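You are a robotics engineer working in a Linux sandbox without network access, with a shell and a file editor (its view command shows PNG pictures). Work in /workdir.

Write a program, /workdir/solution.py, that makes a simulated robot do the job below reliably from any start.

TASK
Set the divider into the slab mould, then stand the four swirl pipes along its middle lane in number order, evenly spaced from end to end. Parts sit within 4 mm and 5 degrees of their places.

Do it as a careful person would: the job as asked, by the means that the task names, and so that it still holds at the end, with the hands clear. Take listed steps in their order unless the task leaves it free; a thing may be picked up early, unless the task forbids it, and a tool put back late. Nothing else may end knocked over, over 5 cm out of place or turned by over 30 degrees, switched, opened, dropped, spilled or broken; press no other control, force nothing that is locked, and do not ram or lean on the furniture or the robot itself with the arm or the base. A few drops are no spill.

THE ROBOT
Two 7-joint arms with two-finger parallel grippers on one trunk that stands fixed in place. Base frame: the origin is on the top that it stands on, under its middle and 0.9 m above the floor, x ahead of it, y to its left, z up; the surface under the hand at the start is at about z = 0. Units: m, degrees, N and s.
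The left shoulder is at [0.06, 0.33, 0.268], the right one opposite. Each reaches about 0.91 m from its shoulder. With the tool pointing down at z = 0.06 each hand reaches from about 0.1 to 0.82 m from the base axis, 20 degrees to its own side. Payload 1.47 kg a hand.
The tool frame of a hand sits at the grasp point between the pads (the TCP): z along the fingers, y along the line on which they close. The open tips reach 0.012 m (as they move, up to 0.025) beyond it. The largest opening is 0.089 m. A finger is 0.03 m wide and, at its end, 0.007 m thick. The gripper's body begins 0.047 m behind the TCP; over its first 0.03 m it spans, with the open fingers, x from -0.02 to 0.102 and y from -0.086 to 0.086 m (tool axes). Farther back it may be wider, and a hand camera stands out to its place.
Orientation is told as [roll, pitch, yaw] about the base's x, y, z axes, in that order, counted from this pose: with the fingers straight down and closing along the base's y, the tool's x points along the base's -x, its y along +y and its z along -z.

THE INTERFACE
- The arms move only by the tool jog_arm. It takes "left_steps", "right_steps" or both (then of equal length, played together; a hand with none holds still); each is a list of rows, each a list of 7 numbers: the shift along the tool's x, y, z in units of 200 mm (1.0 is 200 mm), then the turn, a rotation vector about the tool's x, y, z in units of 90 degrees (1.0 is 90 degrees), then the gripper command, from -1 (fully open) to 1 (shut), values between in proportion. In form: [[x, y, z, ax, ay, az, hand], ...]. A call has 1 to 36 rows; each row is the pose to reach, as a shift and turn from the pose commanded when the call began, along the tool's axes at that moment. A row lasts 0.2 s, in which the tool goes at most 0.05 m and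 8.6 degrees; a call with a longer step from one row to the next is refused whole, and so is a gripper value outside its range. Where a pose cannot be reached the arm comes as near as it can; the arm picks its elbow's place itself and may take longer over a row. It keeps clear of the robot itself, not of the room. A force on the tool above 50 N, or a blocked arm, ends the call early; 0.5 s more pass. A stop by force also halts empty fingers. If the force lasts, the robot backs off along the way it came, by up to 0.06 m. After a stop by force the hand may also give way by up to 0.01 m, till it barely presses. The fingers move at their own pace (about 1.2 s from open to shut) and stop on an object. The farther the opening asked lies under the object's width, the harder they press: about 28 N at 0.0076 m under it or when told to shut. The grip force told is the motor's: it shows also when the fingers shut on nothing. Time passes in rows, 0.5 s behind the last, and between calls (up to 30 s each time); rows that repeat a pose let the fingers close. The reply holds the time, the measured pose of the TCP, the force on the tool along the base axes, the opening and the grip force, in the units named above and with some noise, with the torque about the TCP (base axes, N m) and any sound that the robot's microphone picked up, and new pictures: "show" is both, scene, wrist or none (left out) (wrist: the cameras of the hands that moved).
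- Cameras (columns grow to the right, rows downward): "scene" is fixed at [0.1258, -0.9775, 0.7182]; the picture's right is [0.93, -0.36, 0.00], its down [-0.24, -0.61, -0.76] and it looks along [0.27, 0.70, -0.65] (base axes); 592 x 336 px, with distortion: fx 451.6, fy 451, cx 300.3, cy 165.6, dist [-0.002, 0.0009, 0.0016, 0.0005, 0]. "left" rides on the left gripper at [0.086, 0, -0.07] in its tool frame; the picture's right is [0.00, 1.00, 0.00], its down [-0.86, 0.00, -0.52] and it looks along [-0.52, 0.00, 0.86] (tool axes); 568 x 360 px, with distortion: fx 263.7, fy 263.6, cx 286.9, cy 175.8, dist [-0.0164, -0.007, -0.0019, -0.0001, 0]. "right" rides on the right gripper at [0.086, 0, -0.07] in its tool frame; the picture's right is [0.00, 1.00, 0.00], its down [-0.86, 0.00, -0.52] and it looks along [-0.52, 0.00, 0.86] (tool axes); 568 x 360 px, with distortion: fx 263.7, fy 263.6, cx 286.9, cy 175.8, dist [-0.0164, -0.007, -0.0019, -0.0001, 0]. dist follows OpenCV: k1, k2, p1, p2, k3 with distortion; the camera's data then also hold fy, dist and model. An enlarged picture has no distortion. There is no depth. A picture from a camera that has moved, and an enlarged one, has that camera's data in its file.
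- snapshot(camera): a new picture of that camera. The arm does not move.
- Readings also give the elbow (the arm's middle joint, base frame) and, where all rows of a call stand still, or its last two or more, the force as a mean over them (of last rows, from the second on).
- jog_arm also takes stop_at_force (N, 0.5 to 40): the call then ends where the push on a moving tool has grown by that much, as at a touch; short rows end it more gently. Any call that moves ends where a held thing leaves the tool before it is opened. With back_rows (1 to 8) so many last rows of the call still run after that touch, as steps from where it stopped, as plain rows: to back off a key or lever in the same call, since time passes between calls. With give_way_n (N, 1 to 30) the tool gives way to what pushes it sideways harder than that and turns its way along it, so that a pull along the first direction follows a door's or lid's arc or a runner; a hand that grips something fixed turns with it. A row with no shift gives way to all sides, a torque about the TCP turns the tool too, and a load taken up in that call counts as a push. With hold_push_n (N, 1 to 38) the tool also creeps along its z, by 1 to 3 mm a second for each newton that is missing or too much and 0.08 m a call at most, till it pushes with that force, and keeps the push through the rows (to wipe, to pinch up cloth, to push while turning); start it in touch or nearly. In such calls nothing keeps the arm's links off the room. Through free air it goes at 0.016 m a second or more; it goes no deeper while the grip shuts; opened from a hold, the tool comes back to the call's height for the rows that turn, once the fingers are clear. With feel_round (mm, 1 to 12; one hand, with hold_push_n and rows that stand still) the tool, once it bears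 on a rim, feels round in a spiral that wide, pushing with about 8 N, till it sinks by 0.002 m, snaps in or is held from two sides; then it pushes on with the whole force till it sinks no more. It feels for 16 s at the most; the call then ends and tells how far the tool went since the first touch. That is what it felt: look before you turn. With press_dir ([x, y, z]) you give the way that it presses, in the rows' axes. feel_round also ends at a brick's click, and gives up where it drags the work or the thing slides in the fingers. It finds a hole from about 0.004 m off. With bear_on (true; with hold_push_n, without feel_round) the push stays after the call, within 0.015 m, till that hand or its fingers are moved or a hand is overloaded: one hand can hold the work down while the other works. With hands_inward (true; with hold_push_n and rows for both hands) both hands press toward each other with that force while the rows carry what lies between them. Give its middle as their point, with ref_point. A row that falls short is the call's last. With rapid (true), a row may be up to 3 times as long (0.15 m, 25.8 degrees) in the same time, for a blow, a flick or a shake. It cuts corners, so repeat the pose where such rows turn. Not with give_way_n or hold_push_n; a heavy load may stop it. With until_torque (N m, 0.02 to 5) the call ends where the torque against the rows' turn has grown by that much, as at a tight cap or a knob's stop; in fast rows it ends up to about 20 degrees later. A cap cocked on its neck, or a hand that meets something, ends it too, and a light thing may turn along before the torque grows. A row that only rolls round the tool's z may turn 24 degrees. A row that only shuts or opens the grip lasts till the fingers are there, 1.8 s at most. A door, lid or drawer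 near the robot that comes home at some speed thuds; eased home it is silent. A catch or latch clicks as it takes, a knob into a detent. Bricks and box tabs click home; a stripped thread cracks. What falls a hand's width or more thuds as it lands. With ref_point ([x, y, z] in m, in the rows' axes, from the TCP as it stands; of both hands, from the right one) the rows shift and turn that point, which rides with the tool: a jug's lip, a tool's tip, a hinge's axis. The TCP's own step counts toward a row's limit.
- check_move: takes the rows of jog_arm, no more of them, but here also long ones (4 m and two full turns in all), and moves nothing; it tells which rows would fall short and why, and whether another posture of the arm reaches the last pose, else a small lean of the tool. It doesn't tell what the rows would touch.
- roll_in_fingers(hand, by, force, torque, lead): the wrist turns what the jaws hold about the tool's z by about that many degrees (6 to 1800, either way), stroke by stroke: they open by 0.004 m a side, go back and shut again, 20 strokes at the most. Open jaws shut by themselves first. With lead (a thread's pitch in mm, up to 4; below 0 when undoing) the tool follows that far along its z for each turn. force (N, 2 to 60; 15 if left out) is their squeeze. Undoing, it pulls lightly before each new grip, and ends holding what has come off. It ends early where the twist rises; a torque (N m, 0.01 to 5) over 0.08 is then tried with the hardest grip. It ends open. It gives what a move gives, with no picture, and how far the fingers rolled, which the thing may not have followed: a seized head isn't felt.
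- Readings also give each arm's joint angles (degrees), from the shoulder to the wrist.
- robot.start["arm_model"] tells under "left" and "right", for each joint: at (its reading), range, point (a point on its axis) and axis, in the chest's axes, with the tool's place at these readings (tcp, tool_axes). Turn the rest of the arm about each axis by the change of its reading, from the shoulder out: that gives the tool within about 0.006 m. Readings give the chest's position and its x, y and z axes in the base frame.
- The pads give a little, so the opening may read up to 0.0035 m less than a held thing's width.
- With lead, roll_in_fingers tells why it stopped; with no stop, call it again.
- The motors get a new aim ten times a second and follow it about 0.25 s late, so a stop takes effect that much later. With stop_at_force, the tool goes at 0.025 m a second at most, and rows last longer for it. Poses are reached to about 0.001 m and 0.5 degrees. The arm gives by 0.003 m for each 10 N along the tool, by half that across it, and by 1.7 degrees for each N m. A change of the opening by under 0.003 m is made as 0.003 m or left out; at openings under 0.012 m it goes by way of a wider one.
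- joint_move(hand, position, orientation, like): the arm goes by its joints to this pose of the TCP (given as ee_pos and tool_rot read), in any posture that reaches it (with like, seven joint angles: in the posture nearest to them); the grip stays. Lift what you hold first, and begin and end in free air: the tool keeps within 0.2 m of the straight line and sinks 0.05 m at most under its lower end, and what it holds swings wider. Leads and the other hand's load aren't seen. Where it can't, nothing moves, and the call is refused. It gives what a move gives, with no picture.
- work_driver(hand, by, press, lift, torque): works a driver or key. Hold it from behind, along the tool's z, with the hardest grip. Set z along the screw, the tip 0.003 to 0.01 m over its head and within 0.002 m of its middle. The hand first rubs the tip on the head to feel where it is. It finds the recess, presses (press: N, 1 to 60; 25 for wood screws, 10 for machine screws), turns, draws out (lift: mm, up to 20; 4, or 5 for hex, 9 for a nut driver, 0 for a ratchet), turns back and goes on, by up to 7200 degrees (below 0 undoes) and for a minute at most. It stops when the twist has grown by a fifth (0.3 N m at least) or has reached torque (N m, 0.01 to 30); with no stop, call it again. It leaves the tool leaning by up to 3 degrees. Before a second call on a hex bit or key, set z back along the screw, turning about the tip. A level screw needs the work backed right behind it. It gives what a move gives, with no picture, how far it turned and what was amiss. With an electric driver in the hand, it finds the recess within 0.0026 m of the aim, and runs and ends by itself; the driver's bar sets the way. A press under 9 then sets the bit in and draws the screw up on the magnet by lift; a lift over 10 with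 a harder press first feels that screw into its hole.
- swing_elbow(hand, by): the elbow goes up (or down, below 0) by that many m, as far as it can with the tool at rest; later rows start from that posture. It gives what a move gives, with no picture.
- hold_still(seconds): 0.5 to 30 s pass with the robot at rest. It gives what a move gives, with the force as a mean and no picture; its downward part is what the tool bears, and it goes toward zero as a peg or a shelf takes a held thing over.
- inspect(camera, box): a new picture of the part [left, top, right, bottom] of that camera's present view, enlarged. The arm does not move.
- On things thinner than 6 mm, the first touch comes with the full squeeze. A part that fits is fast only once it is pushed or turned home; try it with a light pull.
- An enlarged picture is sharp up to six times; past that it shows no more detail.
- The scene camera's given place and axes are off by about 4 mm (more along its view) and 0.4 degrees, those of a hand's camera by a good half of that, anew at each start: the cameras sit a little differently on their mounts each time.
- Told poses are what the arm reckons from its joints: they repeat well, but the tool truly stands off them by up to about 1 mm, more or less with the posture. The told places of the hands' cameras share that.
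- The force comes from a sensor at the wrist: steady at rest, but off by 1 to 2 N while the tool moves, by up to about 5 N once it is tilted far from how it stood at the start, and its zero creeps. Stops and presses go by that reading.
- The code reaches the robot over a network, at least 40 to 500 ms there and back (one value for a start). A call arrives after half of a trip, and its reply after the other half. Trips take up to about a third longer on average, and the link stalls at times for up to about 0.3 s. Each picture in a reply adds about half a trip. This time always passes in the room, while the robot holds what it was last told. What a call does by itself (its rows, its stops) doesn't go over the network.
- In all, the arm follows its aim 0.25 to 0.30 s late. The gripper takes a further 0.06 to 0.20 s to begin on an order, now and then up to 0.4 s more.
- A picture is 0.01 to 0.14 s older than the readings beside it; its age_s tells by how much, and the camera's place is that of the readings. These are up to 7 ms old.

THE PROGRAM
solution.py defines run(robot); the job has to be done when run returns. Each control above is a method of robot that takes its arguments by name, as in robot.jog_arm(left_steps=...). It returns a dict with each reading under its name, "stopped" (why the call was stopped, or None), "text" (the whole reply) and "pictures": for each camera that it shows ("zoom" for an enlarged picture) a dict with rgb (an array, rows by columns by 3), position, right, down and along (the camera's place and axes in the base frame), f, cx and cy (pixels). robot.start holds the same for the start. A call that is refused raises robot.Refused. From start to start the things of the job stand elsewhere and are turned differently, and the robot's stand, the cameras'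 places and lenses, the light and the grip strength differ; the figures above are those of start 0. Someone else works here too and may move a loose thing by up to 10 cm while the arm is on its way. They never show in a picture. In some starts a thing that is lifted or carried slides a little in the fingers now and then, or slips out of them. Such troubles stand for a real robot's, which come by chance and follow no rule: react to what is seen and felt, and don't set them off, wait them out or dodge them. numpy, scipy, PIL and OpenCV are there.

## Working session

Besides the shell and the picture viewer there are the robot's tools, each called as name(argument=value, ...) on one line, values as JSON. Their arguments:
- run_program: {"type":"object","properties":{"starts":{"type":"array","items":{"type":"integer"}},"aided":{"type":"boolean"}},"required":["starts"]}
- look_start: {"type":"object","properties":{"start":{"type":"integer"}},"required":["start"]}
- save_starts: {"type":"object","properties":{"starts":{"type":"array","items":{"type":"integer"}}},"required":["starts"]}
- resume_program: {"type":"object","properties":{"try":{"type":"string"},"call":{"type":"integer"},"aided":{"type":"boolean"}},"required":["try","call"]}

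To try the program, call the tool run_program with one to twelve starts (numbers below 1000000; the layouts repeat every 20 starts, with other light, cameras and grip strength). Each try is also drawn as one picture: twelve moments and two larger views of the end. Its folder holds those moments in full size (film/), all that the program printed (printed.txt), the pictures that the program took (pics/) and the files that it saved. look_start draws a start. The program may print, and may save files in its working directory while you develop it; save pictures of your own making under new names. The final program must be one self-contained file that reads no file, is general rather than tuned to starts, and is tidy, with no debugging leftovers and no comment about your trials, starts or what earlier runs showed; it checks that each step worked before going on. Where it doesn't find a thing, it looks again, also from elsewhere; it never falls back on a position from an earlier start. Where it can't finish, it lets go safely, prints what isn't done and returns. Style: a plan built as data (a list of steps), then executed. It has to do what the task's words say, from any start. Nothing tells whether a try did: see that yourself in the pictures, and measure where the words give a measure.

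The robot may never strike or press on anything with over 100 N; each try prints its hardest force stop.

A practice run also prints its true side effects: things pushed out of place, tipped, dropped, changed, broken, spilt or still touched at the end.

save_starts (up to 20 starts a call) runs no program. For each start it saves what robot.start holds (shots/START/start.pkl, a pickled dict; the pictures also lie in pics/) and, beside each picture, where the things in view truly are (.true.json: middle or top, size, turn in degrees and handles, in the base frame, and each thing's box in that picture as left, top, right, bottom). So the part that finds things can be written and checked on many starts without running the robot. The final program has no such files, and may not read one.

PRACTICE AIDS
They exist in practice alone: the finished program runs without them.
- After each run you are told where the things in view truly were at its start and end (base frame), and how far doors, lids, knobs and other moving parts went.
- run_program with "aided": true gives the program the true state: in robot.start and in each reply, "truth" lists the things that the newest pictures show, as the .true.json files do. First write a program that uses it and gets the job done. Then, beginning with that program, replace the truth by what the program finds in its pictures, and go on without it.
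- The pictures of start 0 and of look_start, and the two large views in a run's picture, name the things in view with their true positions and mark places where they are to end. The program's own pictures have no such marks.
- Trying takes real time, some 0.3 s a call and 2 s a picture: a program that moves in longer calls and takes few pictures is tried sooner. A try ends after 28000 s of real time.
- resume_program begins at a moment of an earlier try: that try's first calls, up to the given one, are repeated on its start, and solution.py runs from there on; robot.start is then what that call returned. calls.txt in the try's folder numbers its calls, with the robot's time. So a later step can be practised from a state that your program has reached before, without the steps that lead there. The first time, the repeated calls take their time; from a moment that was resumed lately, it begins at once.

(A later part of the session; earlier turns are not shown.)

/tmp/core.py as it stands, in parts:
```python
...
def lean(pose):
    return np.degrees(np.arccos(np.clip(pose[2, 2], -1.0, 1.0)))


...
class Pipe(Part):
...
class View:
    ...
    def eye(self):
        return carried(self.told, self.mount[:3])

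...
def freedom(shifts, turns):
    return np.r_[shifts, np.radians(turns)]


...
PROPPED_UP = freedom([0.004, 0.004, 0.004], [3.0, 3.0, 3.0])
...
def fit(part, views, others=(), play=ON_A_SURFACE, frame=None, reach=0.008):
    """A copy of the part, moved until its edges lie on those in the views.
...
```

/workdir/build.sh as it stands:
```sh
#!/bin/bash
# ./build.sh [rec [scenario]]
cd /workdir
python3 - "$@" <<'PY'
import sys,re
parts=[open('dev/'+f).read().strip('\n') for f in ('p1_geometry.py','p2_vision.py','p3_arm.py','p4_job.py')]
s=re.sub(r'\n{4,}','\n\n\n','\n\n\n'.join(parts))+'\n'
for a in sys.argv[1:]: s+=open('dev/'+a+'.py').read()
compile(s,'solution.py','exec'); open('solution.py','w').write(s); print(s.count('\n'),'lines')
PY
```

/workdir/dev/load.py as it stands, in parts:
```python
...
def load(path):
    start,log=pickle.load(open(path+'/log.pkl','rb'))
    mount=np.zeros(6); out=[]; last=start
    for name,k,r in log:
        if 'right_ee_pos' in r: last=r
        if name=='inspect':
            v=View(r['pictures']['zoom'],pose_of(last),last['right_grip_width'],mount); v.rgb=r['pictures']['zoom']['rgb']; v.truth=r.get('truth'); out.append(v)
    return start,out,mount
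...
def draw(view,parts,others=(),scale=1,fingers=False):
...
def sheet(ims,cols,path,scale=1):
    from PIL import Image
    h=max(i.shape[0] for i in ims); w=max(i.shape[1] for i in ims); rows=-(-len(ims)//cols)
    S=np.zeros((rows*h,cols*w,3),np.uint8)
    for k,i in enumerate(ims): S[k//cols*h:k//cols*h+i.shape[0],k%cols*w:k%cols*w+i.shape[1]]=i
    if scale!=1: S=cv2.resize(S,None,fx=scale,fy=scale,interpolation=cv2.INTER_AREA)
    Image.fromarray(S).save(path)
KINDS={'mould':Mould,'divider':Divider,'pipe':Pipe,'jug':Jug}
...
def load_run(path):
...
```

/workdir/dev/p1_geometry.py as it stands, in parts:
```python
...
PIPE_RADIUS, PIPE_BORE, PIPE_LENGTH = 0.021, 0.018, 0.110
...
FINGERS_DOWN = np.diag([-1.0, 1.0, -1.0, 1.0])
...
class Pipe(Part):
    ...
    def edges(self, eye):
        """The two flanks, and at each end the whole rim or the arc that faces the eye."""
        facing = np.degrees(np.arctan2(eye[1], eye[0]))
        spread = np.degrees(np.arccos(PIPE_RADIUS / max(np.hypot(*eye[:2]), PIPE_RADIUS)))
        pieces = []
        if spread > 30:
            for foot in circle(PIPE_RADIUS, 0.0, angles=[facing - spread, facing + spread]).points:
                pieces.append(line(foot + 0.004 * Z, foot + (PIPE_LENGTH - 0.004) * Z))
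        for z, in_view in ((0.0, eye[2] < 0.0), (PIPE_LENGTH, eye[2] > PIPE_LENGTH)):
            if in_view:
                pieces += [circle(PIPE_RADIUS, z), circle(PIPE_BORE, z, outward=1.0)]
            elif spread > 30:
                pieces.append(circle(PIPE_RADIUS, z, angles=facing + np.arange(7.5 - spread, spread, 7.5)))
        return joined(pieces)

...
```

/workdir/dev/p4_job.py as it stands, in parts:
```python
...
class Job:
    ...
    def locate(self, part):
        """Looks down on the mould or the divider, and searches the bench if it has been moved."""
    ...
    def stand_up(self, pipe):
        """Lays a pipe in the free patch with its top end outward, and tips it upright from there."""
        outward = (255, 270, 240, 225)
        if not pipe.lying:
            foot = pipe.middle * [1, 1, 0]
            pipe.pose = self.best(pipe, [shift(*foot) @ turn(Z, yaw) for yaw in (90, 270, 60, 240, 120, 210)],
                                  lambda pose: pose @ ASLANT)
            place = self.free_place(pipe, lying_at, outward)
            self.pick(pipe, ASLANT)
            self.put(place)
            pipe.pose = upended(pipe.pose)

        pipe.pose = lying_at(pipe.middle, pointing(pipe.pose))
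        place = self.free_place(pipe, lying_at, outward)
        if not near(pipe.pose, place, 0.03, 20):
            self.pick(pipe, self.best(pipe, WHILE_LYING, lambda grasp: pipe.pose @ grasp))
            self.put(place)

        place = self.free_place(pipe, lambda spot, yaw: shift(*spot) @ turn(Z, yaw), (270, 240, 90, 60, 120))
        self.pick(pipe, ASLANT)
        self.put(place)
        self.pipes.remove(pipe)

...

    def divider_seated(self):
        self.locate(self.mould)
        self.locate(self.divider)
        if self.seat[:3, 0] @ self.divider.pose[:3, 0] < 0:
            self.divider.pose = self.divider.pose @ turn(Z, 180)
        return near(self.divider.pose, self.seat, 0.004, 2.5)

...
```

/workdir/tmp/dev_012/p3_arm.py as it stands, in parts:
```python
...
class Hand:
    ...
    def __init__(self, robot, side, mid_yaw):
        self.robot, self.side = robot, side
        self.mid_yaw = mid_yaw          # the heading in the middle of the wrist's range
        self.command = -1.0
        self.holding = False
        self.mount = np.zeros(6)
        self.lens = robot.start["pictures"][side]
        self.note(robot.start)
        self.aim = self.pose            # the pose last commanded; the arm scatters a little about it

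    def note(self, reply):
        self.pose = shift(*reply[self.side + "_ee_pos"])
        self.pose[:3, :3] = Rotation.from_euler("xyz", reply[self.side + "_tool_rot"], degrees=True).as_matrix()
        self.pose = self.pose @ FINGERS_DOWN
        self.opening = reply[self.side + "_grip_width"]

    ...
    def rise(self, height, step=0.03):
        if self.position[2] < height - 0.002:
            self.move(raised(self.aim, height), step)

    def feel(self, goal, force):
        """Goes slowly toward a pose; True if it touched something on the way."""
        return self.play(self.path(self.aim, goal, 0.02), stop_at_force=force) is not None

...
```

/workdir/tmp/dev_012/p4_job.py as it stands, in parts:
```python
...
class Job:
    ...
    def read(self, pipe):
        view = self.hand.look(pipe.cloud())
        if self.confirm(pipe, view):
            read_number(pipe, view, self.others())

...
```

```bash
cd /workdir && cat dev/brief.py && grep -n "stand_up\|recover\|pick" runs/015_start18/trace.txt | head -20
```

```text
import sys,re
lo=int(sys.argv[2]) if len(sys.argv)>2 else 0; hi=int(sys.argv[3]) if len(sys.argv)>3 else 9999; last=None
for l in open('runs/%s/trace.txt'%sys.argv[1]):
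    n=int(l[1:l.index(' ',l.index('[')+1+len(l[1:])-len(l[1:].lstrip()))]) if l.startswith('[') else 0
    if not lo<=n<=hi or re.search(r'locate|let_go|find_pipes<|measure<|fit watch|read .* None',l): continue
    l=re.sub(r'\s+',' ',l.strip()); l=re.sub(r'stopped in row \d+ \(right hand\): ','',l); l=re.sub(r'^\[ ?(\d+) [\d.]+\]',r'\1',l)
    print(l[:140],end=' | ' if len(l)<45 else '\n')
23:[ 21   46.4] pick divider 
24:[ 23   48.5]   fit confirm<pick divider [ 0.4718 -0.5646  0.05  ]  sup 0.95 moved 0.3 err [-0.2  0.4  0. ] tilt 0.0/0 yaw -0.1
25:[ 25   52.7]   fit confirm<pick divider [ 0.4716 -0.564   0.05  ]  sup 0.94 moved 0.6 err [-0.4  1.   0. ] tilt 0.0/0 yaw 0.0
62:[ 66  131.5] pick pipe 
63:[ 69  137.7]   fit confirm<pick pipe [ 0.727  -0.3621  0.055 ]  sup 0.97 moved 1.1 err [ 0.  -0.1  0. ] tilt 0.0/0
64:[ 71  141.4]   fit confirm<pick pipe [ 0.727  -0.3623  0.055 ]  sup 0.91 moved 0.2 err [ 0.  -0.3  0. ] tilt 0.0/0
66:[ 77  154.7] recover
209:[139  254.5] pick pipe 
210:[141  258.4]   fit confirm<pick pipe [ 0.4394 -0.3721  0.055 ]  sup 0.96 moved 0.2 err [-0.6 -0.1 -0. ] tilt 0.0/0
211:[143  262.1]   fit confirm<pick pipe [ 0.4392 -0.372   0.055 ]  sup 0.94 moved 0.1 err [-0.8 -0.  -0. ] tilt 0.0/0
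229:[167  294.7] pick pipe 
230:[169  299.1]   fit confirm<pick pipe [ 0.5684 -0.3767  0.055 ]  sup 0.92 moved 0.8 err [-0.6 -0.7  0. ] tilt 0.0/0
231:[171  302.8]   fit confirm<pick pipe [ 0.5685 -0.377   0.055 ]  sup 0.94 moved 0.4 err [-0.5 -1.   0. ] tilt 0.0/0
250:[198  338.1] pick pipe 
251:[200  342.3]   fit confirm<pick pipe [ 0.5659 -0.1904  0.055 ]  sup 0.96 moved 0.4 err [-0.1 -0.4 -0. ] tilt 0.0/0
252:[202  346.1]   fit confirm<pick pipe [ 0.5658 -0.1902  0.055 ]  sup 0.85 moved 0.2 err [-0.2 -0.2 -0. ] tilt 0.0/0
356:[255  412.6] stand_up pipe
357:[255  412.6] pick pipe 
358:[257  416.7]   fit confirm<pick pipe [ 0.6813 -0.2996  0.021 ] lying 126 sup 0.38 moved 2.2 err [ 0.3 -2.6 -7. ] tilt 90.0/83
359:[257  416.7] recover
```

View /workdir/runs/015_start18/film.png

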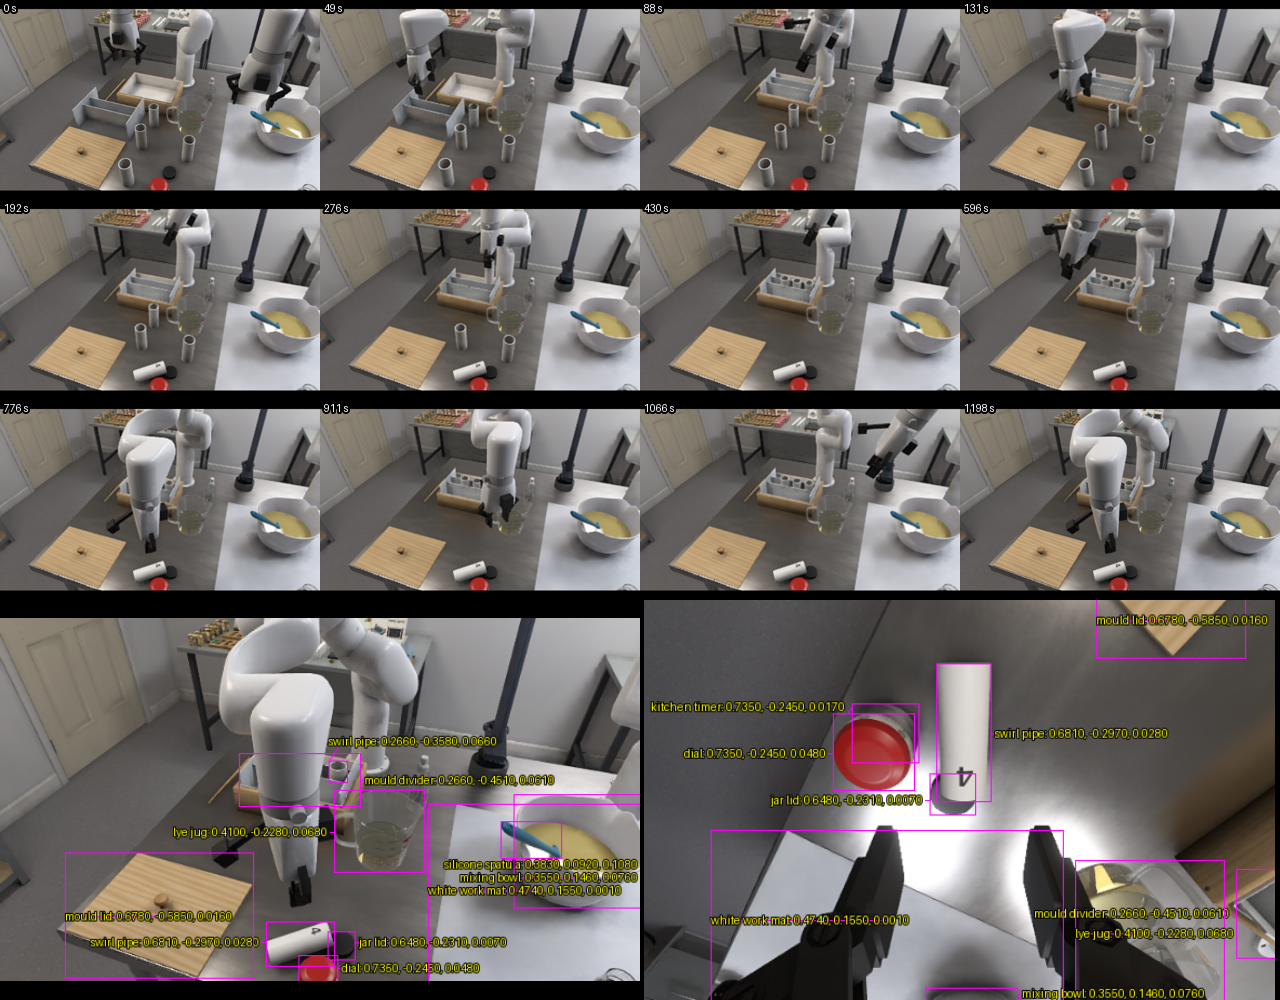

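```bash
cd /workdir && python3 dev/brief.py 015_start23 60 700 | grep -v "confirm<find\|confirm<walk\|search<" | cut -c1-170 | head -120
```

```text
71 read [ 0.576 -0.287 0.055] 4 yaw 161 lean 0
73 read [ 0.509 -0.444 0.055] 2 yaw 92 lean 0
77 read [ 0.553 -0.363 0.055] 3 yaw 15 lean 0
79 read [ 0.414 -0.423 0.055] 1 yaw 112 lean 0
79 pick pipe | 82 fit confirm<pick pipe [ 0.5091 -0.444 0.055 ] sup 0.91 moved 0.2 err [-0.9 -1. -0. ] tilt 0.0/0
84 fit confirm<pick pipe [ 0.509 -0.4445 0.055 ] sup 0.95 moved 0.5 err [-1. -1.5 -0. ] tilt 0.0/0
89 SOUND ut the tool's z of: [160.0, -190.0] chest position: [-0.0001, 0.0, 0.2681] chest axes: [[1.0, 0.0, 0.0], [0.0, 1.0, 0.0], [0.0, 0.0
104 read [ 0.553 -0.363 0.055] 3 yaw 15 lean 0
106 read [ 0.414 -0.423 0.055] 1 yaw 112 lean 0
110 read [ 0.576 -0.288 0.055] 4 yaw 161 lean 0
120 pick pipe | 122 fit confirm<pick pipe [ 0.4141 -0.4228 0.055 ] sup 0.88 moved 0.1 err [-0.9 -0.8 0. ] tilt 0.0/0
124 fit confirm<pick pipe [ 0.4141 -0.423 0.055 ] sup 0.88 moved 0.2 err [-0.9 -1. 0. ] tilt 0.0/0
126 put divider | 137 STOP the force on the tool changed by as muc [0.2667, -0.4087, 0.1233] [-0.1, -0.4, 0.3]
144 fit confirm<pipe_placed pipe [ 0.2661 -0.4086 0.066 ] sup 0.85 moved 0.7 err [0.1 0.4 0. ] tilt 0.0/0
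144 pipe_numbered 2 | 144 find_pipes | 144 stand_up pipe | 144 pick pipe | 146 fit confirm<pick pipe [ 0.4474 -0.4881 0.021 ] lying -144 sup 0.80 moved 0.3 err [ 0.4 -1.1
148 fit confirm<pick pipe [ 0.4472 -0.4881 0.021 ] lying -145 sup 0.80 moved 0.2 err [ 0.2 -1.1 0. ] tilt 90.0/90
150 put | 151 STOP the held thing left the tool; the comma [0.4471, -0.4883, 0.0833] [-0.3, 0.1, 0.1]
166 read [ 0.576 -0.287 0.055] 4 yaw 161 lean 0
170 read [ 0.553 -0.363 0.055] 3 yaw 15 lean 0
176 stand_up pipe | 176 pick pipe | 178 fit confirm<pick pipe [ 0.4477 -0.485 0.021 ] lying -144 sup 0.79 moved 0.2 err [ 0.7 -1. 0. ] tilt 90.0/90
180 fit confirm<pick pipe [ 0.4474 -0.4853 0.021 ] lying -144 sup 0.77 moved 0.3 err [ 0.4 -1.3 0. ] tilt 90.0/90
182 put | 196 STOP the force on the tool changed by as muc [0.471, -0.6158, 0.0299] [-0.1, 0.1, 0.2]
198 pick pipe | 200 fit confirm<pick pipe [ 0.4668 -0.6149 0.021 ] lying -105 sup 0.94 moved 4.7 err [-1.2 -0.9 -0. ] tilt 90.0/90
202 fit confirm<pick pipe [ 0.4673 -0.6147 0.021 ] lying -105 sup 0.97 moved 0.6 err [-0.7 -0.7 -0. ] tilt 90.0/90
204 put | 205 STOP the held thing left the tool; the comm [0.458, -0.6487, 0.1508] [0.0, 0.3, 0.3]
219 read [ 0.553 -0.363 0.055] 3 yaw 16 lean 0
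223 read [ 0.576 -0.286 0.055] 4 yaw 161 lean 0
234 stand_up pipe | 234 pick pipe | 236 fit confirm<pick pipe [ 0.484 -0.6347 0.021 ] lying -106 sup 0.99 moved 0.5 err [-0. -0.7 0. ] tilt 90.0/90
238 fit confirm<pick pipe [ 0.4838 -0.6349 0.021 ] lying -106 sup 0.94 moved 0.3 err [-0.2 -0.9 0. ] tilt 90.0/90
252 read [ 0.553 -0.363 0.055] 3 yaw 16 lean 0
256 read [ 0.576 -0.287 0.055] 4 yaw 161 lean 0
267 stand_up pipe | 267 pick pipe | 269 fit confirm<pick pipe [ 0.4836 -0.6348 0.021 ] lying -106 sup 0.95 moved 0.3 err [-0.4 -0.8 0. ] tilt 90.0/90
271 fit confirm<pick pipe [ 0.484 -0.6349 0.021 ] lying -106 sup 0.96 moved 0.4 err [-0. -0.9 0. ] tilt 90.0/90
285 read [ 0.553 -0.363 0.055] 3 yaw 16 lean 0
289 read [ 0.576 -0.287 0.055] 4 yaw 161 lean 0
301 stand_up pipe | 301 pick pipe | 303 fit confirm<pick pipe [ 0.484 -0.6348 0.021 ] lying -106 sup 0.94 moved 0.5 err [-0. -0.8 0. ] tilt 90.0/90
305 fit confirm<pick pipe [ 0.4839 -0.6347 0.021 ] lying -106 sup 0.97 moved 0.1 err [-0.1 -0.7 0. ] tilt 90.0/90
321 read [ 0.553 -0.363 0.055] 3 yaw 16 lean 0
325 read [ 0.576 -0.286 0.055] 4 yaw 161 lean 0
357 stand_up pipe | 357 pick pipe | 359 fit confirm<pick pipe [ 0.4835 -0.6352 0.021 ] lying -106 sup 0.98 moved 0.8 err [-0.5 -1.2 -0. ] tilt 90.0/90
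361 fit confirm<pick pipe [ 0.4839 -0.635 0.021 ] lying -107 sup 1.00 moved 0.4 err [-0.1 -1. -0. ] tilt 90.0/90
363 put | 364 STOP the held thing left the tool; the comm [0.4737, -0.6689, 0.1564] [-0.8, 0.0, 0.5]
364 SOUND [0.0, 1.0, 0.0], [0.0, 0.0, 1.0]] heard: thud the held thing left the tool; the commanded pose is now the measured one
379 read [ 0.576 -0.286 0.055] 4 yaw 161 lean 0
383 read [ 0.553 -0.363 0.055] 3 yaw 16 lean 0
392 read [ 0.503 -0.614 0.021] 2 yaw 48 lean 90
392 stand_up pipe | 392 pick pipe | 394 fit confirm<pick pipe [ 0.5031 -0.6138 0.021 ] lying -107 sup 0.78 moved 0.4 err [ 0.1 -0.8 -0. ] tilt 90.0/90
396 fit confirm<pick pipe [ 0.5033 -0.6142 0.021 ] lying -107 sup 0.84 moved 0.4 err [ 0.3 -1.2 0. ] tilt 90.0/90
398 put | 415 STOP the force on the tool changed by as muc [0.4718, -0.6158, 0.0302] [-0.6, 0.2, 0.6]
417 pick pipe | 419 fit confirm<pick pipe [ 0.4638 -0.6143 0.021 ] lying -105 sup 0.94 moved 7.8 err [-0.2 -1.3 0. ] tilt 90.0/90
421 fit confirm<pick pipe [ 0.4635 -0.6144 0.021 ] lying -105 sup 0.90 moved 0.3 err [-0.5 -1.4 0. ] tilt 90.0/90
435 read [ 0.553 -0.363 0.055] 3 yaw 16 lean 0
439 read [ 0.576 -0.286 0.055] 4 yaw 161 lean 0
469 stand_up pipe | 469 pick pipe | 471 fit confirm<pick pipe [ 0.4632 -0.6144 0.021 ] lying -105 sup 0.92 moved 0.3 err [-0.8 -1.4 -0. ] tilt 90.0/90
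473 fit confirm<pick pipe [ 0.4635 -0.6145 0.021 ] lying -105 sup 0.98 moved 0.4 err [-0.5 -1.5 -0. ] tilt 90.0/90
475 put | 476 STOP the held thing left the tool; the comma [0.4544, -0.6482, 0.1273] [-0.4, 0.3, 0.6]
491 read [ 0.553 -0.363 0.055] 3 yaw 16 lean 0
495 read [ 0.576 -0.286 0.055] 4 yaw 161 lean 0
509 stand_up pipe | 509 pick pipe | 511 fit confirm<pick pipe [ 0.4638 -0.607 0.021 ] lying -108 sup 0.93 moved 0.1 err [-0.2 -1. 0. ] tilt 90.0/90
513 fit confirm<pick pipe [ 0.4638 -0.607 0.021 ] lying -108 sup 0.93 moved 0.1 err [-0.2 -1. 0. ] tilt 90.0/90
527 read [ 0.553 -0.363 0.055] 3 yaw 16 lean 0
531 read [ 0.576 -0.287 0.055] 4 yaw 161 lean 0
563 stand_up pipe | 563 pick pipe | 565 fit confirm<pick pipe [ 0.4635 -0.6069 0.021 ] lying -108 sup 0.98 moved 0.1 err [-0.5 -0.9 0. ] tilt 90.0/90
567 fit confirm<pick pipe [ 0.4638 -0.6073 0.021 ] lying -108 sup 0.99 moved 0.5 err [-0.2 -1.3 -0. ] tilt 90.0/90
569 put | 584 STOP the force on the tool changed by as muc [0.4717, -0.6042, 0.0935] [0.3, -0.2, 1.6]
601 read [ 0.472 -0.616 0.055] 2 yaw 91 lean 0
605 pick pipe | 607 fit confirm<pick pipe [ 0.4712 -0.6161 0.055 ] sup 0.93 moved 0.9 err [-0.8 -1.1 0. ] tilt 0.0/0
609 fit confirm<pick pipe [ 0.4714 -0.6163 0.055 ] sup 0.92 moved 0.2 err [-0.6 -1.3 0. ] tilt 0.0/0
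611 put divider | 628 STOP the force on the tool changed by as muc [0.2668, -0.47, 0.1259] [0.1, -0.4, 1.6]
635 fit confirm<pipe_placed pipe [ 0.2649 -0.4695 0.066 ] sup 0.97 moved 0.7 err [-0.1 -0.5 0. ] tilt 0.0/0
635 pipe_numbered 3 | 639 pick pipe | 641 fit confirm<pick pipe [ 0.5533 -0.3632 0.055 ] sup 0.94 moved 0.2 err [ 0.3 -1.2 0. ] tilt 0.0/0
643 fit confirm<pick pipe [ 0.5531 -0.3633 0.055 ] sup 0.89 moved 0.2 err [ 0.1 -1.3 0. ] tilt 0.0/0
645 put divider | 669 fit confirm<pipe_placed pipe [ 0.2648 -0.5307 0.066 ] sup 0.97 moved 0.7 err [-0.2 0.3 -0. ] tilt 0.0/0
669 pipe_numbered 4 | 673 pick pipe | 675 fit confirm<pick pipe [ 0.5761 -0.2876 0.055 ] sup 0.93 moved 0.9 err [ 0.1 -0.6 -0. ] tilt 0.0/0
677 fit confirm<pick pipe [ 0.576 -0.2881 0.055 ] sup 0.73 moved 0.6 err [ 0. -1.1 -0. ] tilt 0.0/0
679 put divider | 696 STOP the force on the tool changed by as muc [0.2654, -0.5919, 0.1273] [-0.1, -0.2, 1.9]
```

View /workdir/runs/015_start24/film.png

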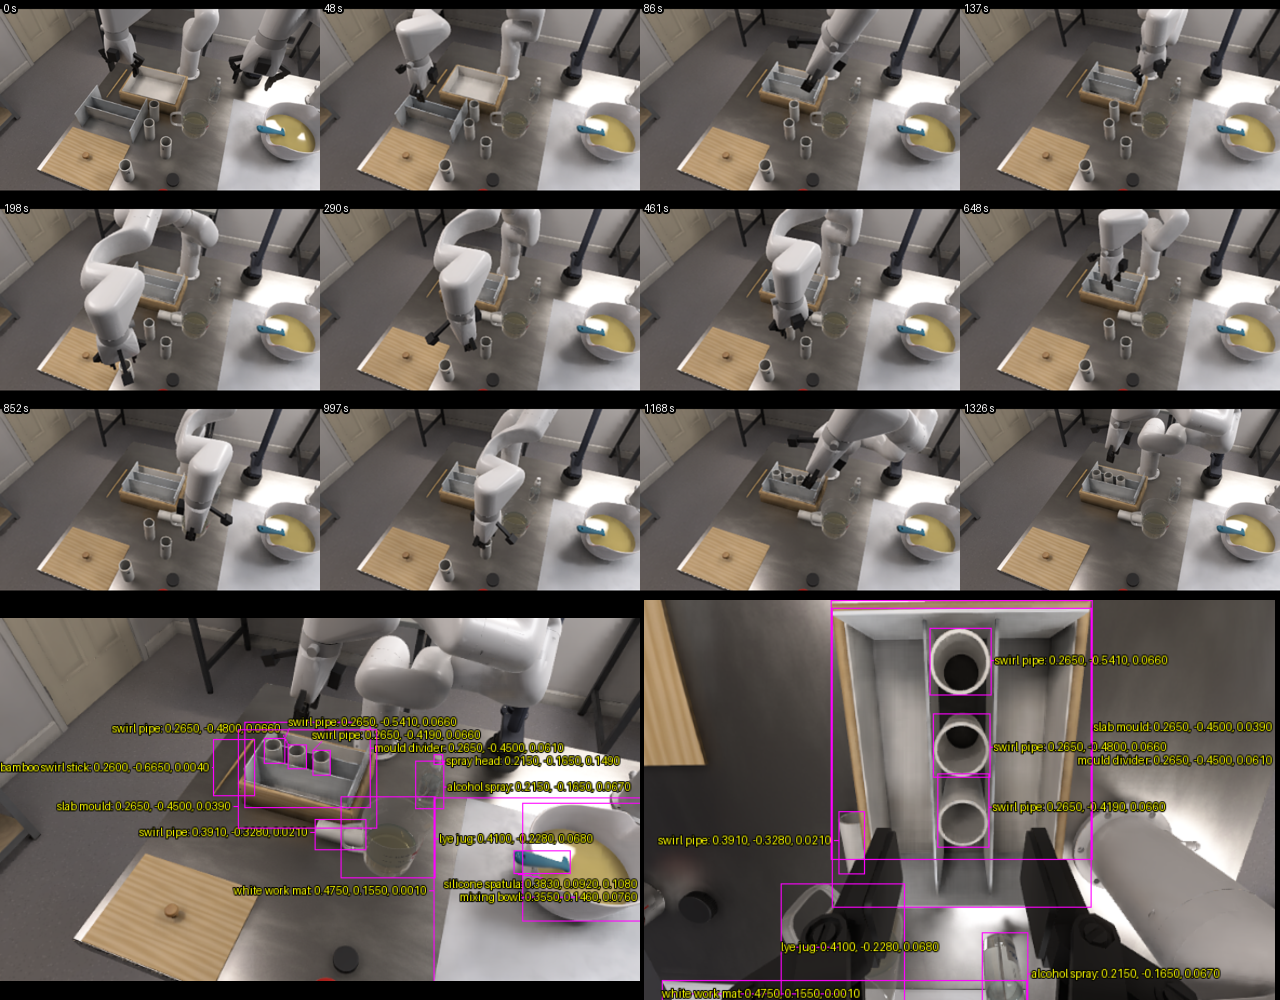

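```bash
cd /workdir && grep -c "stand_up" runs/01[23]*/trace.txt | tr '\n' ' '; echo; grep -c "slipped" runs/01[23]*/printed.txt | tr '\n' ' '; echo; cat > dev/t14.py <<'E'
from load import *
s,log=pickle.load(open('runs/015_start23/log.pkl','rb'))
for n in (199,201,203,235,237,239,240,272,360,362):
    name,k,r=log[n-1]
    print(n,name,r.get('right_ee_pos'),r.get('right_tool_rot'),r.get('right_joint angles'),r.get('stopped'))
print(log[238][2]['text'][:900])
print([ (j['range']) for j in s['arm_model']['right']['joints']] if 'joints' in s['arm_model']['right'] else s['arm_model']['right'])
E
python3 dev/t14.py
```

```text
runs/012_start1/trace.txt:13 runs/012_start10/trace.txt:0 runs/012_start11/trace.txt:9 runs/012_start19/trace.txt:0 runs/012_start2/trace.txt:0 runs/012_start3/trace.txt:14 runs/012_start4/trace.txt:0 runs/012_start5/trace.txt:0 runs/012_start6/trace.txt:10 runs/012_start7/trace.txt:0 runs/012_start8/trace.txt:0 runs/012_start9/trace.txt:0 runs/013_start1/trace.txt:0 runs/013_start10/trace.txt:0 runs/013_start11/trace.txt:0 runs/013_start12/trace.txt:0 runs/013_start13/trace.txt:0 runs/013_start14/trace.txt:0 runs/013_start19/trace.txt:0 runs/013_start2/trace.txt:0 runs/013_start3/trace.txt:0 runs/013_start5/trace.txt:0 runs/013_start6/trace.txt:0 runs/013_start8/trace.txt:0 
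runs/012_start1/printed.txt:0 runs/012_start10/printed.txt:0 runs/012_start11/printed.txt:0 runs/012_start19/printed.txt:0 runs/012_start2/printed.txt:1 runs/012_start3/printed.txt:0 runs/012_start4/printed.txt:2 runs/012_start5/printed.txt:0 runs/012_start6/printed.txt:0 runs/012_start7/printed.txt:0 runs/012_start8/printed.txt:1 runs/012_start9/printed.txt:1 runs/013_start1/printed.txt:2 runs/013_start10/printed.txt:0 runs/013_start11/printed.txt:0 runs/013_start12/printed.txt:0 runs/013_start13/printed.txt:2 runs/013_start14/printed.txt:3 runs/013_start19/printed.txt:1 runs/013_start2/printed.txt:0 runs/013_start3/printed.txt:0 runs/013_start5/printed.txt:0 runs/013_start6/printed.txt:0 runs/013_start8/printed.txt:2 
199 jog_arm [0.4629, -0.649, 0.2004] [-0.1, 44.8, -105.1] [-86.2, 38.5, 44.5, 86.1, 12.6, 88.0, -121.1] None
201 jog_arm [0.4579, -0.6487, 0.0717] [-0.3, 45.1, -105.5] [-83.6, 47.9, 39.3, 92.2, 8.8, 74.6, -126.9] None
203 jog_arm [0.4584, -0.6481, 0.031] [-0.3, 45.1, -105.4] [-82.2, 52.1, 37.5, 92.1, 7.5, 71.0, -128.4] None
235 jog_arm [0.4887, -0.6379, 0.203] [0.3, 31.8, -110.2] [-175.2, -60.4, 91.4, 88.6, 76.2, 117.4, -149.3] None
237 jog_arm [0.4898, -0.6373, 0.2014] [0.3, 31.9, -109.7] [-175.4, -59.8, 92.3, 88.3, 75.6, 116.8, -149.4] None
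239 jog_arm [0.4891, -0.6356, 0.1913] [0.0, 32.4, -109.8] [-175.3, -60.4, 93.1, 89.3, 75.9, 116.3, -150.0] None
240 jog_arm [0.4888, -0.6351, 0.1999] [0.1, 32.3, -109.8] [-175.2, -60.9, 91.4, 88.7, 76.6, 118.0, -149.8] None
272 jog_arm [0.4876, -0.6367, 0.1926] [0.5, 32.6, -109.9] [-175.3, -61.7, 91.4, 89.7, 77.5, 117.7, -150.4] None
360 jog_arm [0.473, -0.6693, 0.0715] [0.1, 44.8, -106.6] [-87.2, 55.5, 47.1, 85.9, 0.5, 75.7, -120.4] None
362 jog_arm [0.4737, -0.6687, 0.0309] [0.0, 45.0, -106.5] [-85.5, 59.7, 44.9, 85.0, -0.9, 73.0, -121.9] None
clock: 494.6
left_ee_pos: [0.3498, 0.2499, 0.4002]
left_tool_rot: [-0.1, -0.1, 0.0]
left_wrist_force: [-0.4, 0.2, 0.2]
left_torque: [0.0, -0.07, 0.01]
left_grip_width: 0.0889
left_gripper_force: 0.0
left_joint angles: [26.5, -32.5, -7.2, 117.8, -3.8, 94.4, -159.9]
left_elbow: [-0.039, 0.3869, 0.543]
right_ee_pos: [0.4891, -0.6356, 0.1913]
right_tool_rot: [0.0, 32.4, -109.8]
right_wrist_force: [-0.2, 0.1, 0.1]
right_torque: [-0.03, -0.01, 0.0]
right_grip_width: 0.0519
right_gripper_force: 0.1
right_joint angles: [-175.3, -60.4, 93.1, 89.3, 75.9, 116.3, -150.0]
right_elbow: [0.319, -0.3608, 0.411]
right hand out of reach, approached as far as the arm can: row 2 (row 2: joint 1 at its end (1 is at the shoulder); short by 0.02 m and 2.0 degrees)
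right joints allow a turn about the tool's z of: [320.0, -20.0]
chest position: [-0.0001, 0.0, 0.2681]
chest axes: [[1.0, 0.0, 0.0], [0.0, 1.0, 0.0]
{'at': [-58.04, -33.42, 29.47, 122.98, 15.81, 86.95, 146.45], 'range': [[-175.0, 175.0], [-116.0, 118.0], [-175.0, 175.0], [-3.0, 181.0], [-175.0, 175.0], [-95.0, 178.0], [-175.0, 175.0]], 'point': [[0.06, -0.33, 0.0], [0.06, -0.33, 0.0], [-0.0254, -0.1931, 0.2446], [0.0167, -0.2118, 0.2698], [0.3164, -0.3858, 0.3264], [0.3164, -0.3858, 0.3264], [0.3798, -0.4279, 0.2295]], 'axis': [[0.0, 0.0, 1.0], [0.8484, 0.5294, 0.0], [-0.2916, 0.4673, 0.8346], [0.5212, 0.8092, -0.271], [0.8316, -0.553, -0.052], [0.5538, 0.8326, 0.0011], [0.0016, 0.0002, -1.0]], 'slides': [False, False, False, False, False, False, False], 'tcp': [0.38, -0.4278, 0.0797], 'tool_axes': [[-1.0, 0.0014, -0.0016], [0.0014, 1.0, 0.0002], [0.0016, 0.0002, -1.0]]}
```

```bash
cd /workdir && cat > dev/t15.py <<'E'
import pickle,glob,numpy as np,sys
for path in sorted(glob.glob('runs/013*'))[:12]+sorted(glob.glob('runs/015*')):
    s,log=pickle.load(open(path+'/log.pkl','rb'))
    J=np.array([r['right_joint angles'] for _,_,r in log if 'right_joint angles' in r]); E=np.array([r['right_elbow'] for _,_,r in log if 'right_elbow' in r])
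    short=sum('out of reach' in r.get('text','') for _,_,r in log)
    print(path[5:],'min',J.min(0).round().astype(int),'max',J.max(0).round().astype(int),'elbow z %.2f'%E[:,2].min(),'short',short, 'start', np.round(s['right_joint angles']).astype(int))
    del s,log
E
python3 dev/t15.py
```

```text
013_start1 min [ -64  -51 -138   50  -15   64 -138] max [ 99 101  56 160  81 113 136] elbow z 0.25 short 0 start [-64 -37  30 138  18  77 136]
013_start10 min [-59 -66 -87  98 -38  41 -97] max [ 74  21  47 174  23  91 155] elbow z 0.42 short 0 start [-59 -17  24 110   7  86 143]
013_start11 min [ -59  -57 -152   72  -58   38 -110] max [132  75  47 162  48  94 139] elbow z 0.38 short 0 start [-59 -24  22 124   9  79 139]
013_start12 min [ -72  -55 -156   98  -30   46 -115] max [126  75  60 171  63  99 146] elbow z 0.37 short 0 start [-72 -25  42 114  17  85 146]
013_start13 min [-58 -68 -86  99 -38  41 -96] max [ 72  21  46 174  23 100 150] elbow z 0.41 short 0 start [-58 -25  21 124   9  80 140]
013_start14 min [-58 -67 -86  53 -36  41 -97] max [ 72  52  64 174  26  93 147] elbow z 0.41 short 0 start [-58 -24  22 122   9  80 141]
013_start19 min [ -73  -63  -97   86  -29   42 -109] max [ 74  24  62 159  21 101 142] elbow z 0.45 short 0 start [-73 -24  44 128  17  70 142]
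013_start2 min [-58 -66 -86  89 -38  41 -96] max [ 73  25  46 174  23  92 148] elbow z 0.42 short 0 start [-58 -28  20 119   9  88 139]
013_start3 min [ -56  -62  -94   96  -42   42 -102] max [ 77  29  44 172  30  92 149] elbow z 0.43 short 0 start [-56 -32  19 121  10  89 140]
013_start5 min [ -66  -64 -112   54  -40   40 -104] max [122  42  57 173  23  91 156] elbow z 0.44 short 0 start [-66 -20  39 126  14  70 147]
013_start6 min [ -60  -51 -137   55  -17   64 -140] max [ 98  94  50 160  80 113 145] elbow z 0.27 short 0 start [-60 -32  31 122  16  87 145]
013_start8 min [-56 -69 -85  76 -39  41 -94] max [ 74  41  44 174  31  93 154] elbow z 0.41 short 0 start [-56 -20  18 113   6  86 141]
015_start18 min [ -66  -64  -92   25  -42   40 -104] max [ 73  56  64 173  28 105 162] elbow z 0.39 short 1 start [-66 -23  35 124  14  76 143]
015_start23 min [-176 -100  -99   80  -83   29 -168] max [ 78  80 144 170  80 125 148] elbow z 0.25 short 15 start [-58 -33  30 123  16  87 146]
015_start24 min [-159  -95  -97   59  -59   40 -154] max [ 74  72 140 172  69 117 166] elbow z 0.28 short 0 start [-75 -21  42 124  14  72 141]
015_start25 min [ -54  -96 -122   51  -95   32  -95] max [148  41  45 172  33 108 157] elbow z 0.23 short 0 start [-54 -48  21 143  16  83 139]
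015_start26 min [ -63  -51 -151   51  -16   40 -174] max [101 102  54 160  92 122 147] elbow z 0.25 short 0 start [-63 -20  33 113  11  85 147]
015_start27 min [-128  -91 -111   52  -65   23 -128] max [ 83  45 115 174 110 108 145] elbow z 0.29 short 0 start [-67 -21  39 127  14  70 145]
```

```bash
cd /workdir && cat > dev/t16.py <<'E'
import pickle,glob,numpy as np,sys
s,log=pickle.load(open('runs/'+sys.argv[1]+'/log.pkl','rb'))
last=None
for n,(name,k,r) in enumerate(log,1):
    if name=='jog_arm' and 'right_steps' in k:
        J=np.array(r['right_joint angles'])
        if last is None or np.abs(J-last).max()>float(sys.argv[2]):
            print(n,np.round(r['right_ee_pos'],2).tolist(),np.round(r['right_tool_rot']).astype(int).tolist(),np.round(J).astype(int).tolist(),np.round(r['right_elbow'],2).tolist()); last=J
E
python3 dev/t16.py 013_start6 25 | head -50
```

```text
2 [0.4, -0.55, 0.36] [0, 22, 90] [-48, -24, 21, 122, -12, 71, 65] [0.02, -0.26, 0.56]
4 [0.48, -0.31, 0.36] [0, 22, 90] [-42, -14, 50, 106, -12, 86, 98] [0.06, -0.28, 0.56]
6 [0.31, -0.45, 0.25] [0, 12, 90] [-37, -45, 16, 151, 1, 68, 65] [-0.07, -0.21, 0.51]
8 [0.32, -0.45, 0.25] [0, 12, 180] [-10, -51, -16, 155, -9, 64, -18] [-0.14, -0.31, 0.49]
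10 [0.31, -0.45, 0.25] [0, 12, -90] [20, -47, -41, 142, -17, 80, -97] [-0.1, -0.43, 0.5]
12 [0.52, -0.56, 0.25] [0, 12, -90] [22, 26, -66, 94, 33, 85, -140] [0.21, -0.32, 0.52]
14 [0.52, -0.56, 0.25] [0, 12, -180] [52, 36, -97, 112, 48, 69, -60] [0.2, -0.23, 0.51]
16 [0.52, -0.56, 0.25] [0, 12, 90] [48, 60, -102, 105, 52, 82, 29] [0.27, -0.18, 0.42]
18 [0.31, -0.45, 0.25] [0, 12, 90] [87, 79, -132, 147, 44, 91, 21] [0.11, -0.05, 0.36]
20 [0.52, -0.57, 0.25] [0, 12, 90] [47, 60, -102, 105, 52, 82, 29] [0.27, -0.18, 0.42]
31 [0.31, -0.45, 0.22] [0, 0, 90] [83, 70, -130, 146, 46, 93, 18] [0.13, -0.07, 0.4]
38 [0.31, -0.45, 0.08] [0, 0, 90] [84, 70, -105, 159, 69, 76, 14] [0.14, -0.07, 0.38]
41 [0.31, -0.45, 0.25] [0, 12, 90] [87, 80, -132, 146, 44, 91, 21] [0.11, -0.05, 0.35]
45 [0.48, -0.31, 0.36] [0, 22, 90] [79, 75, -126, 102, 46, 106, 48] [0.15, -0.07, 0.37]
51 [0.36, -0.32, 0.21] [0, 0, 45] [90, 92, -126, 143, 61, 113, 77] [0.1, -0.04, 0.29]
53 [0.6, -0.32, 0.21] [0, 0, 45] [59, 80, -110, 97, 77, 108, 93] [0.25, -0.11, 0.34]
55 [0.68, -0.3, 0.21] [0, 0, -85] [46, 66, -89, 72, 66, 96, -122] [0.28, -0.17, 0.39]
57 [0.69, -0.46, 0.21] [0, 0, 80] [26, 72, -96, 64, 76, 103, 59] [0.33, -0.26, 0.36]
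59 [0.72, -0.37, 0.21] [0, 0, -140] [29, 70, -89, 55, 73, 101, -67] [0.33, -0.24, 0.37]
61 [0.5, -0.24, 0.21] [0, 0, 45] [81, 86, -116, 116, 74, 111, 96] [0.15, -0.05, 0.31]
66 [0.47, -0.38, 0.2] [0, 0, 75] [72, 79, -114, 125, 67, 103, 46] [0.2, -0.08, 0.34]
82 [0.31, -0.36, 0.13] [0, 0, 89] [98, 94, -115, 160, 67, 102, 28] [0.06, -0.03, 0.27]
91 [0.54, -0.36, 0.2] [0, 0, 88] [66, 75, -108, 112, 69, 100, 42] [0.22, -0.1, 0.36]
100 [0.31, -0.42, 0.27] [1, 0, 90] [81, 77, -135, 141, 44, 105, 18] [0.14, -0.06, 0.37]
119 [0.61, -0.3, 0.2] [0, 0, 83] [60, 75, -104, 94, 74, 102, 59] [0.24, -0.11, 0.36]
128 [0.31, -0.48, 0.27] [0, 0, 89] [70, 70, -132, 138, 45, 100, 11] [0.19, -0.09, 0.4]
144 [0.7, -0.38, 0.2] [0, 0, -82] [30, 53, -63, 67, 46, 85, -124] [0.3, -0.25, 0.42]
153 [0.31, -0.54, 0.27] [0, 1, 90] [58, 67, -128, 133, 47, 97, 4] [0.23, -0.14, 0.41]
```

```bash
cd /workdir && cat dev/show.py && cat > dev/t17.py <<'E'
from show import *
s,log,fits,V=load_run('runs/015_start18')
ims=[]
for f in [f for f in fits if f[2]=='pipe' and 'pick' in f[1] and f[0]>250][:3]:
    v=V[f[0]]; others=[KINDS[n](p) for n,p in f[6]]
    p=Pipe(f[3]); out=[]
    for play in (PROPPED_UP,freedom([.005,.005,.008],[8,8,8])):
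        a=fit(p,[v],others,play); b=fit(a,[v],others,play,reach=0.004)
        out.append((np.round(b.middle,3).tolist(),round(lean(b.pose)),round(float(a.support),2),round(float(b.support),2)))
    print(f[0],round(f[5],2),out)
    ims.append(draw(v,[b]))
sheet(ims,3,'tmp/a.png',0.7)
E
python3 dev/t17.py
```

```text
from load import *
def marked(v,part,others,sc):
    im=cv2.resize(v.rgb,None,fx=sc,fy=sc,interpolation=cv2.INTER_CUBIC).copy()
    m=match_edges(part,v,0.0012,others)
    if m:
        miss,px=misses(m,part.pose); ok=(m.clarity>.5)&(np.abs(miss)<np.maximum(0.0007,1.5*px))
        for p,o,f in zip(v.project(carried(part.pose,m.points))[0],ok,m.clarity>.5):
            cv2.circle(im,tuple(np.round((p+0.5)*sc-0.5).astype(int)),1,(0,255,0) if o else (255,0,0) if f else (0,80,255),-1)
    return im
if __name__=='__main__':
  sc=float(sys.argv[1]); cols=int(sys.argv[2]); ims=[]
  for a in sys.argv[3:]:
    if '_' in a: s,log,fits,V=load_run('runs/'+a); continue
    n=int(a.rstrip('rmdp-')); fs=[f for f in fits if f[0]==n and (a.rstrip('-')[-1].isdigit() or f[2][0]==a.rstrip('-')[-1])]
    v=V[n-a.endswith('-')]
    if fs:
        f=max(fs,key=lambda f:f[5]); oth=[KINDS[k](p) for k,p in f[6]]; g=KINDS[f[2]](f[4]); g.support=f[5]
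        if os.environ.get('REFIT'): f=[f for f in fs if f[1].startswith('confirm')][0]; oth=[KINDS[k](p) for k,p in f[6]]; g=fit(KINDS[f[2]](f[3]),[v],oth)
        im=marked(v,g,oth,sc); a+=' %.2f'%g.support
    else: im=draw(v,[],[],sc)
    cv2.putText(im,a,(5,20),0,0.7,(255,255,0),2); ims.append(im)
  sheet(ims,cols,'tmp/a.png')
257 0.38 [([0.681, -0.298, 0.029], 83, 0.74, 0.74), ([0.681, -0.298, 0.029], 83, 0.75, 0.74)]
290 0.27 [([0.681, -0.298, 0.029], 83, 0.75, 0.75), ([0.681, -0.298, 0.029], 83, 0.75, 0.75)]
320 0.31 [([0.681, -0.298, 0.029], 83, 0.74, 0.75), ([0.681, -0.298, 0.029], 83, 0.75, 0.75)]
```

View /workdir/tmp/a.png

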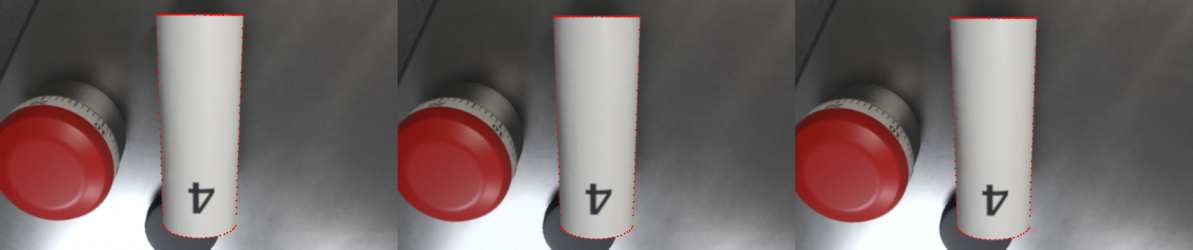

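```bash
cd /workdir && python3 - <<'E'
p='dev/p1_geometry.py'; s=open(p).read()
s=s.replace("""        spread = np.degrees(np.arccos(PIPE_RADIUS / max(np.hypot(*eye[:2]), PIPE_RADIUS)))
""","""        aside = max(np.hypot(*eye[:2]), PIPE_RADIUS)
        spread = np.degrees(np.arccos(PIPE_RADIUS / aside))
""")
s=s.replace("""        for z, in_view in ((0.0, eye[2] < 0.0), (PIPE_LENGTH, eye[2] > PIPE_LENGTH)):
            if in_view:
""","""        for z, beyond in ((0.0, -eye[2]), (PIPE_LENGTH, eye[2] - PIPE_LENGTH)):
            if beyond > 0.15 * aside:
""")
open(p,'w').write(s)
p='dev/p3_arm.py'; s=open(p).read()
s=s.replace("""        self.lens = robot.start["pictures"][side]
""","""        self.lens = robot.start["pictures"][side]
        self.posture = robot.start[side + "_joint angles"]
""")
s=s.replace('''    def feel(self, goal, force):''','''    def untwist(self):
        """The elbow wanders as the wrist turns to and fro; this brings it back to where it began."""
        self.rise(0.30)
        angles = Rotation.from_matrix((self.aim @ FINGERS_DOWN)[:3, :3]).as_euler("xyz", degrees=True)
        with contextlib.suppress(self.robot.Refused):
            self.note(self.robot.joint_move(hand=self.side, position=self.aim[:3, 3].tolist(),
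                                            orientation=angles.tolist(), like=list(self.posture)))
        self.aim = self.pose

    def feel(self, goal, force):''')
open(p,'w').write(s)
p='dev/p4_job.py'; s=open(p).read()
s=s.replace("""    def divider_seated(self):
        self.locate(self.mould)""","""    def divider_seated(self):
        self.hand.untwist()
        self.locate(self.mould)""")
s=s.replace("""        outward = (255, 270, 240, 225)
""","""        outward = (255, 270, 240, 225)
        self.hand.untwist()
""")
open(p,'w').write(s)
E
python3 dev/t17.py && ./build.sh rec drop
```

```text
257 0.38 [([0.681, -0.298, 0.029], 83, 0.9, 0.9), ([0.681, -0.298, 0.029], 83, 0.92, 0.9)]
290 0.27 [([0.681, -0.298, 0.029], 83, 0.92, 0.92), ([0.681, -0.298, 0.029], 83, 0.92, 0.89)]
320 0.31 [([0.681, -0.298, 0.029], 83, 0.88, 0.88), ([0.681, -0.298, 0.029], 83, 0.88, 0.91)]
1237 lines
```

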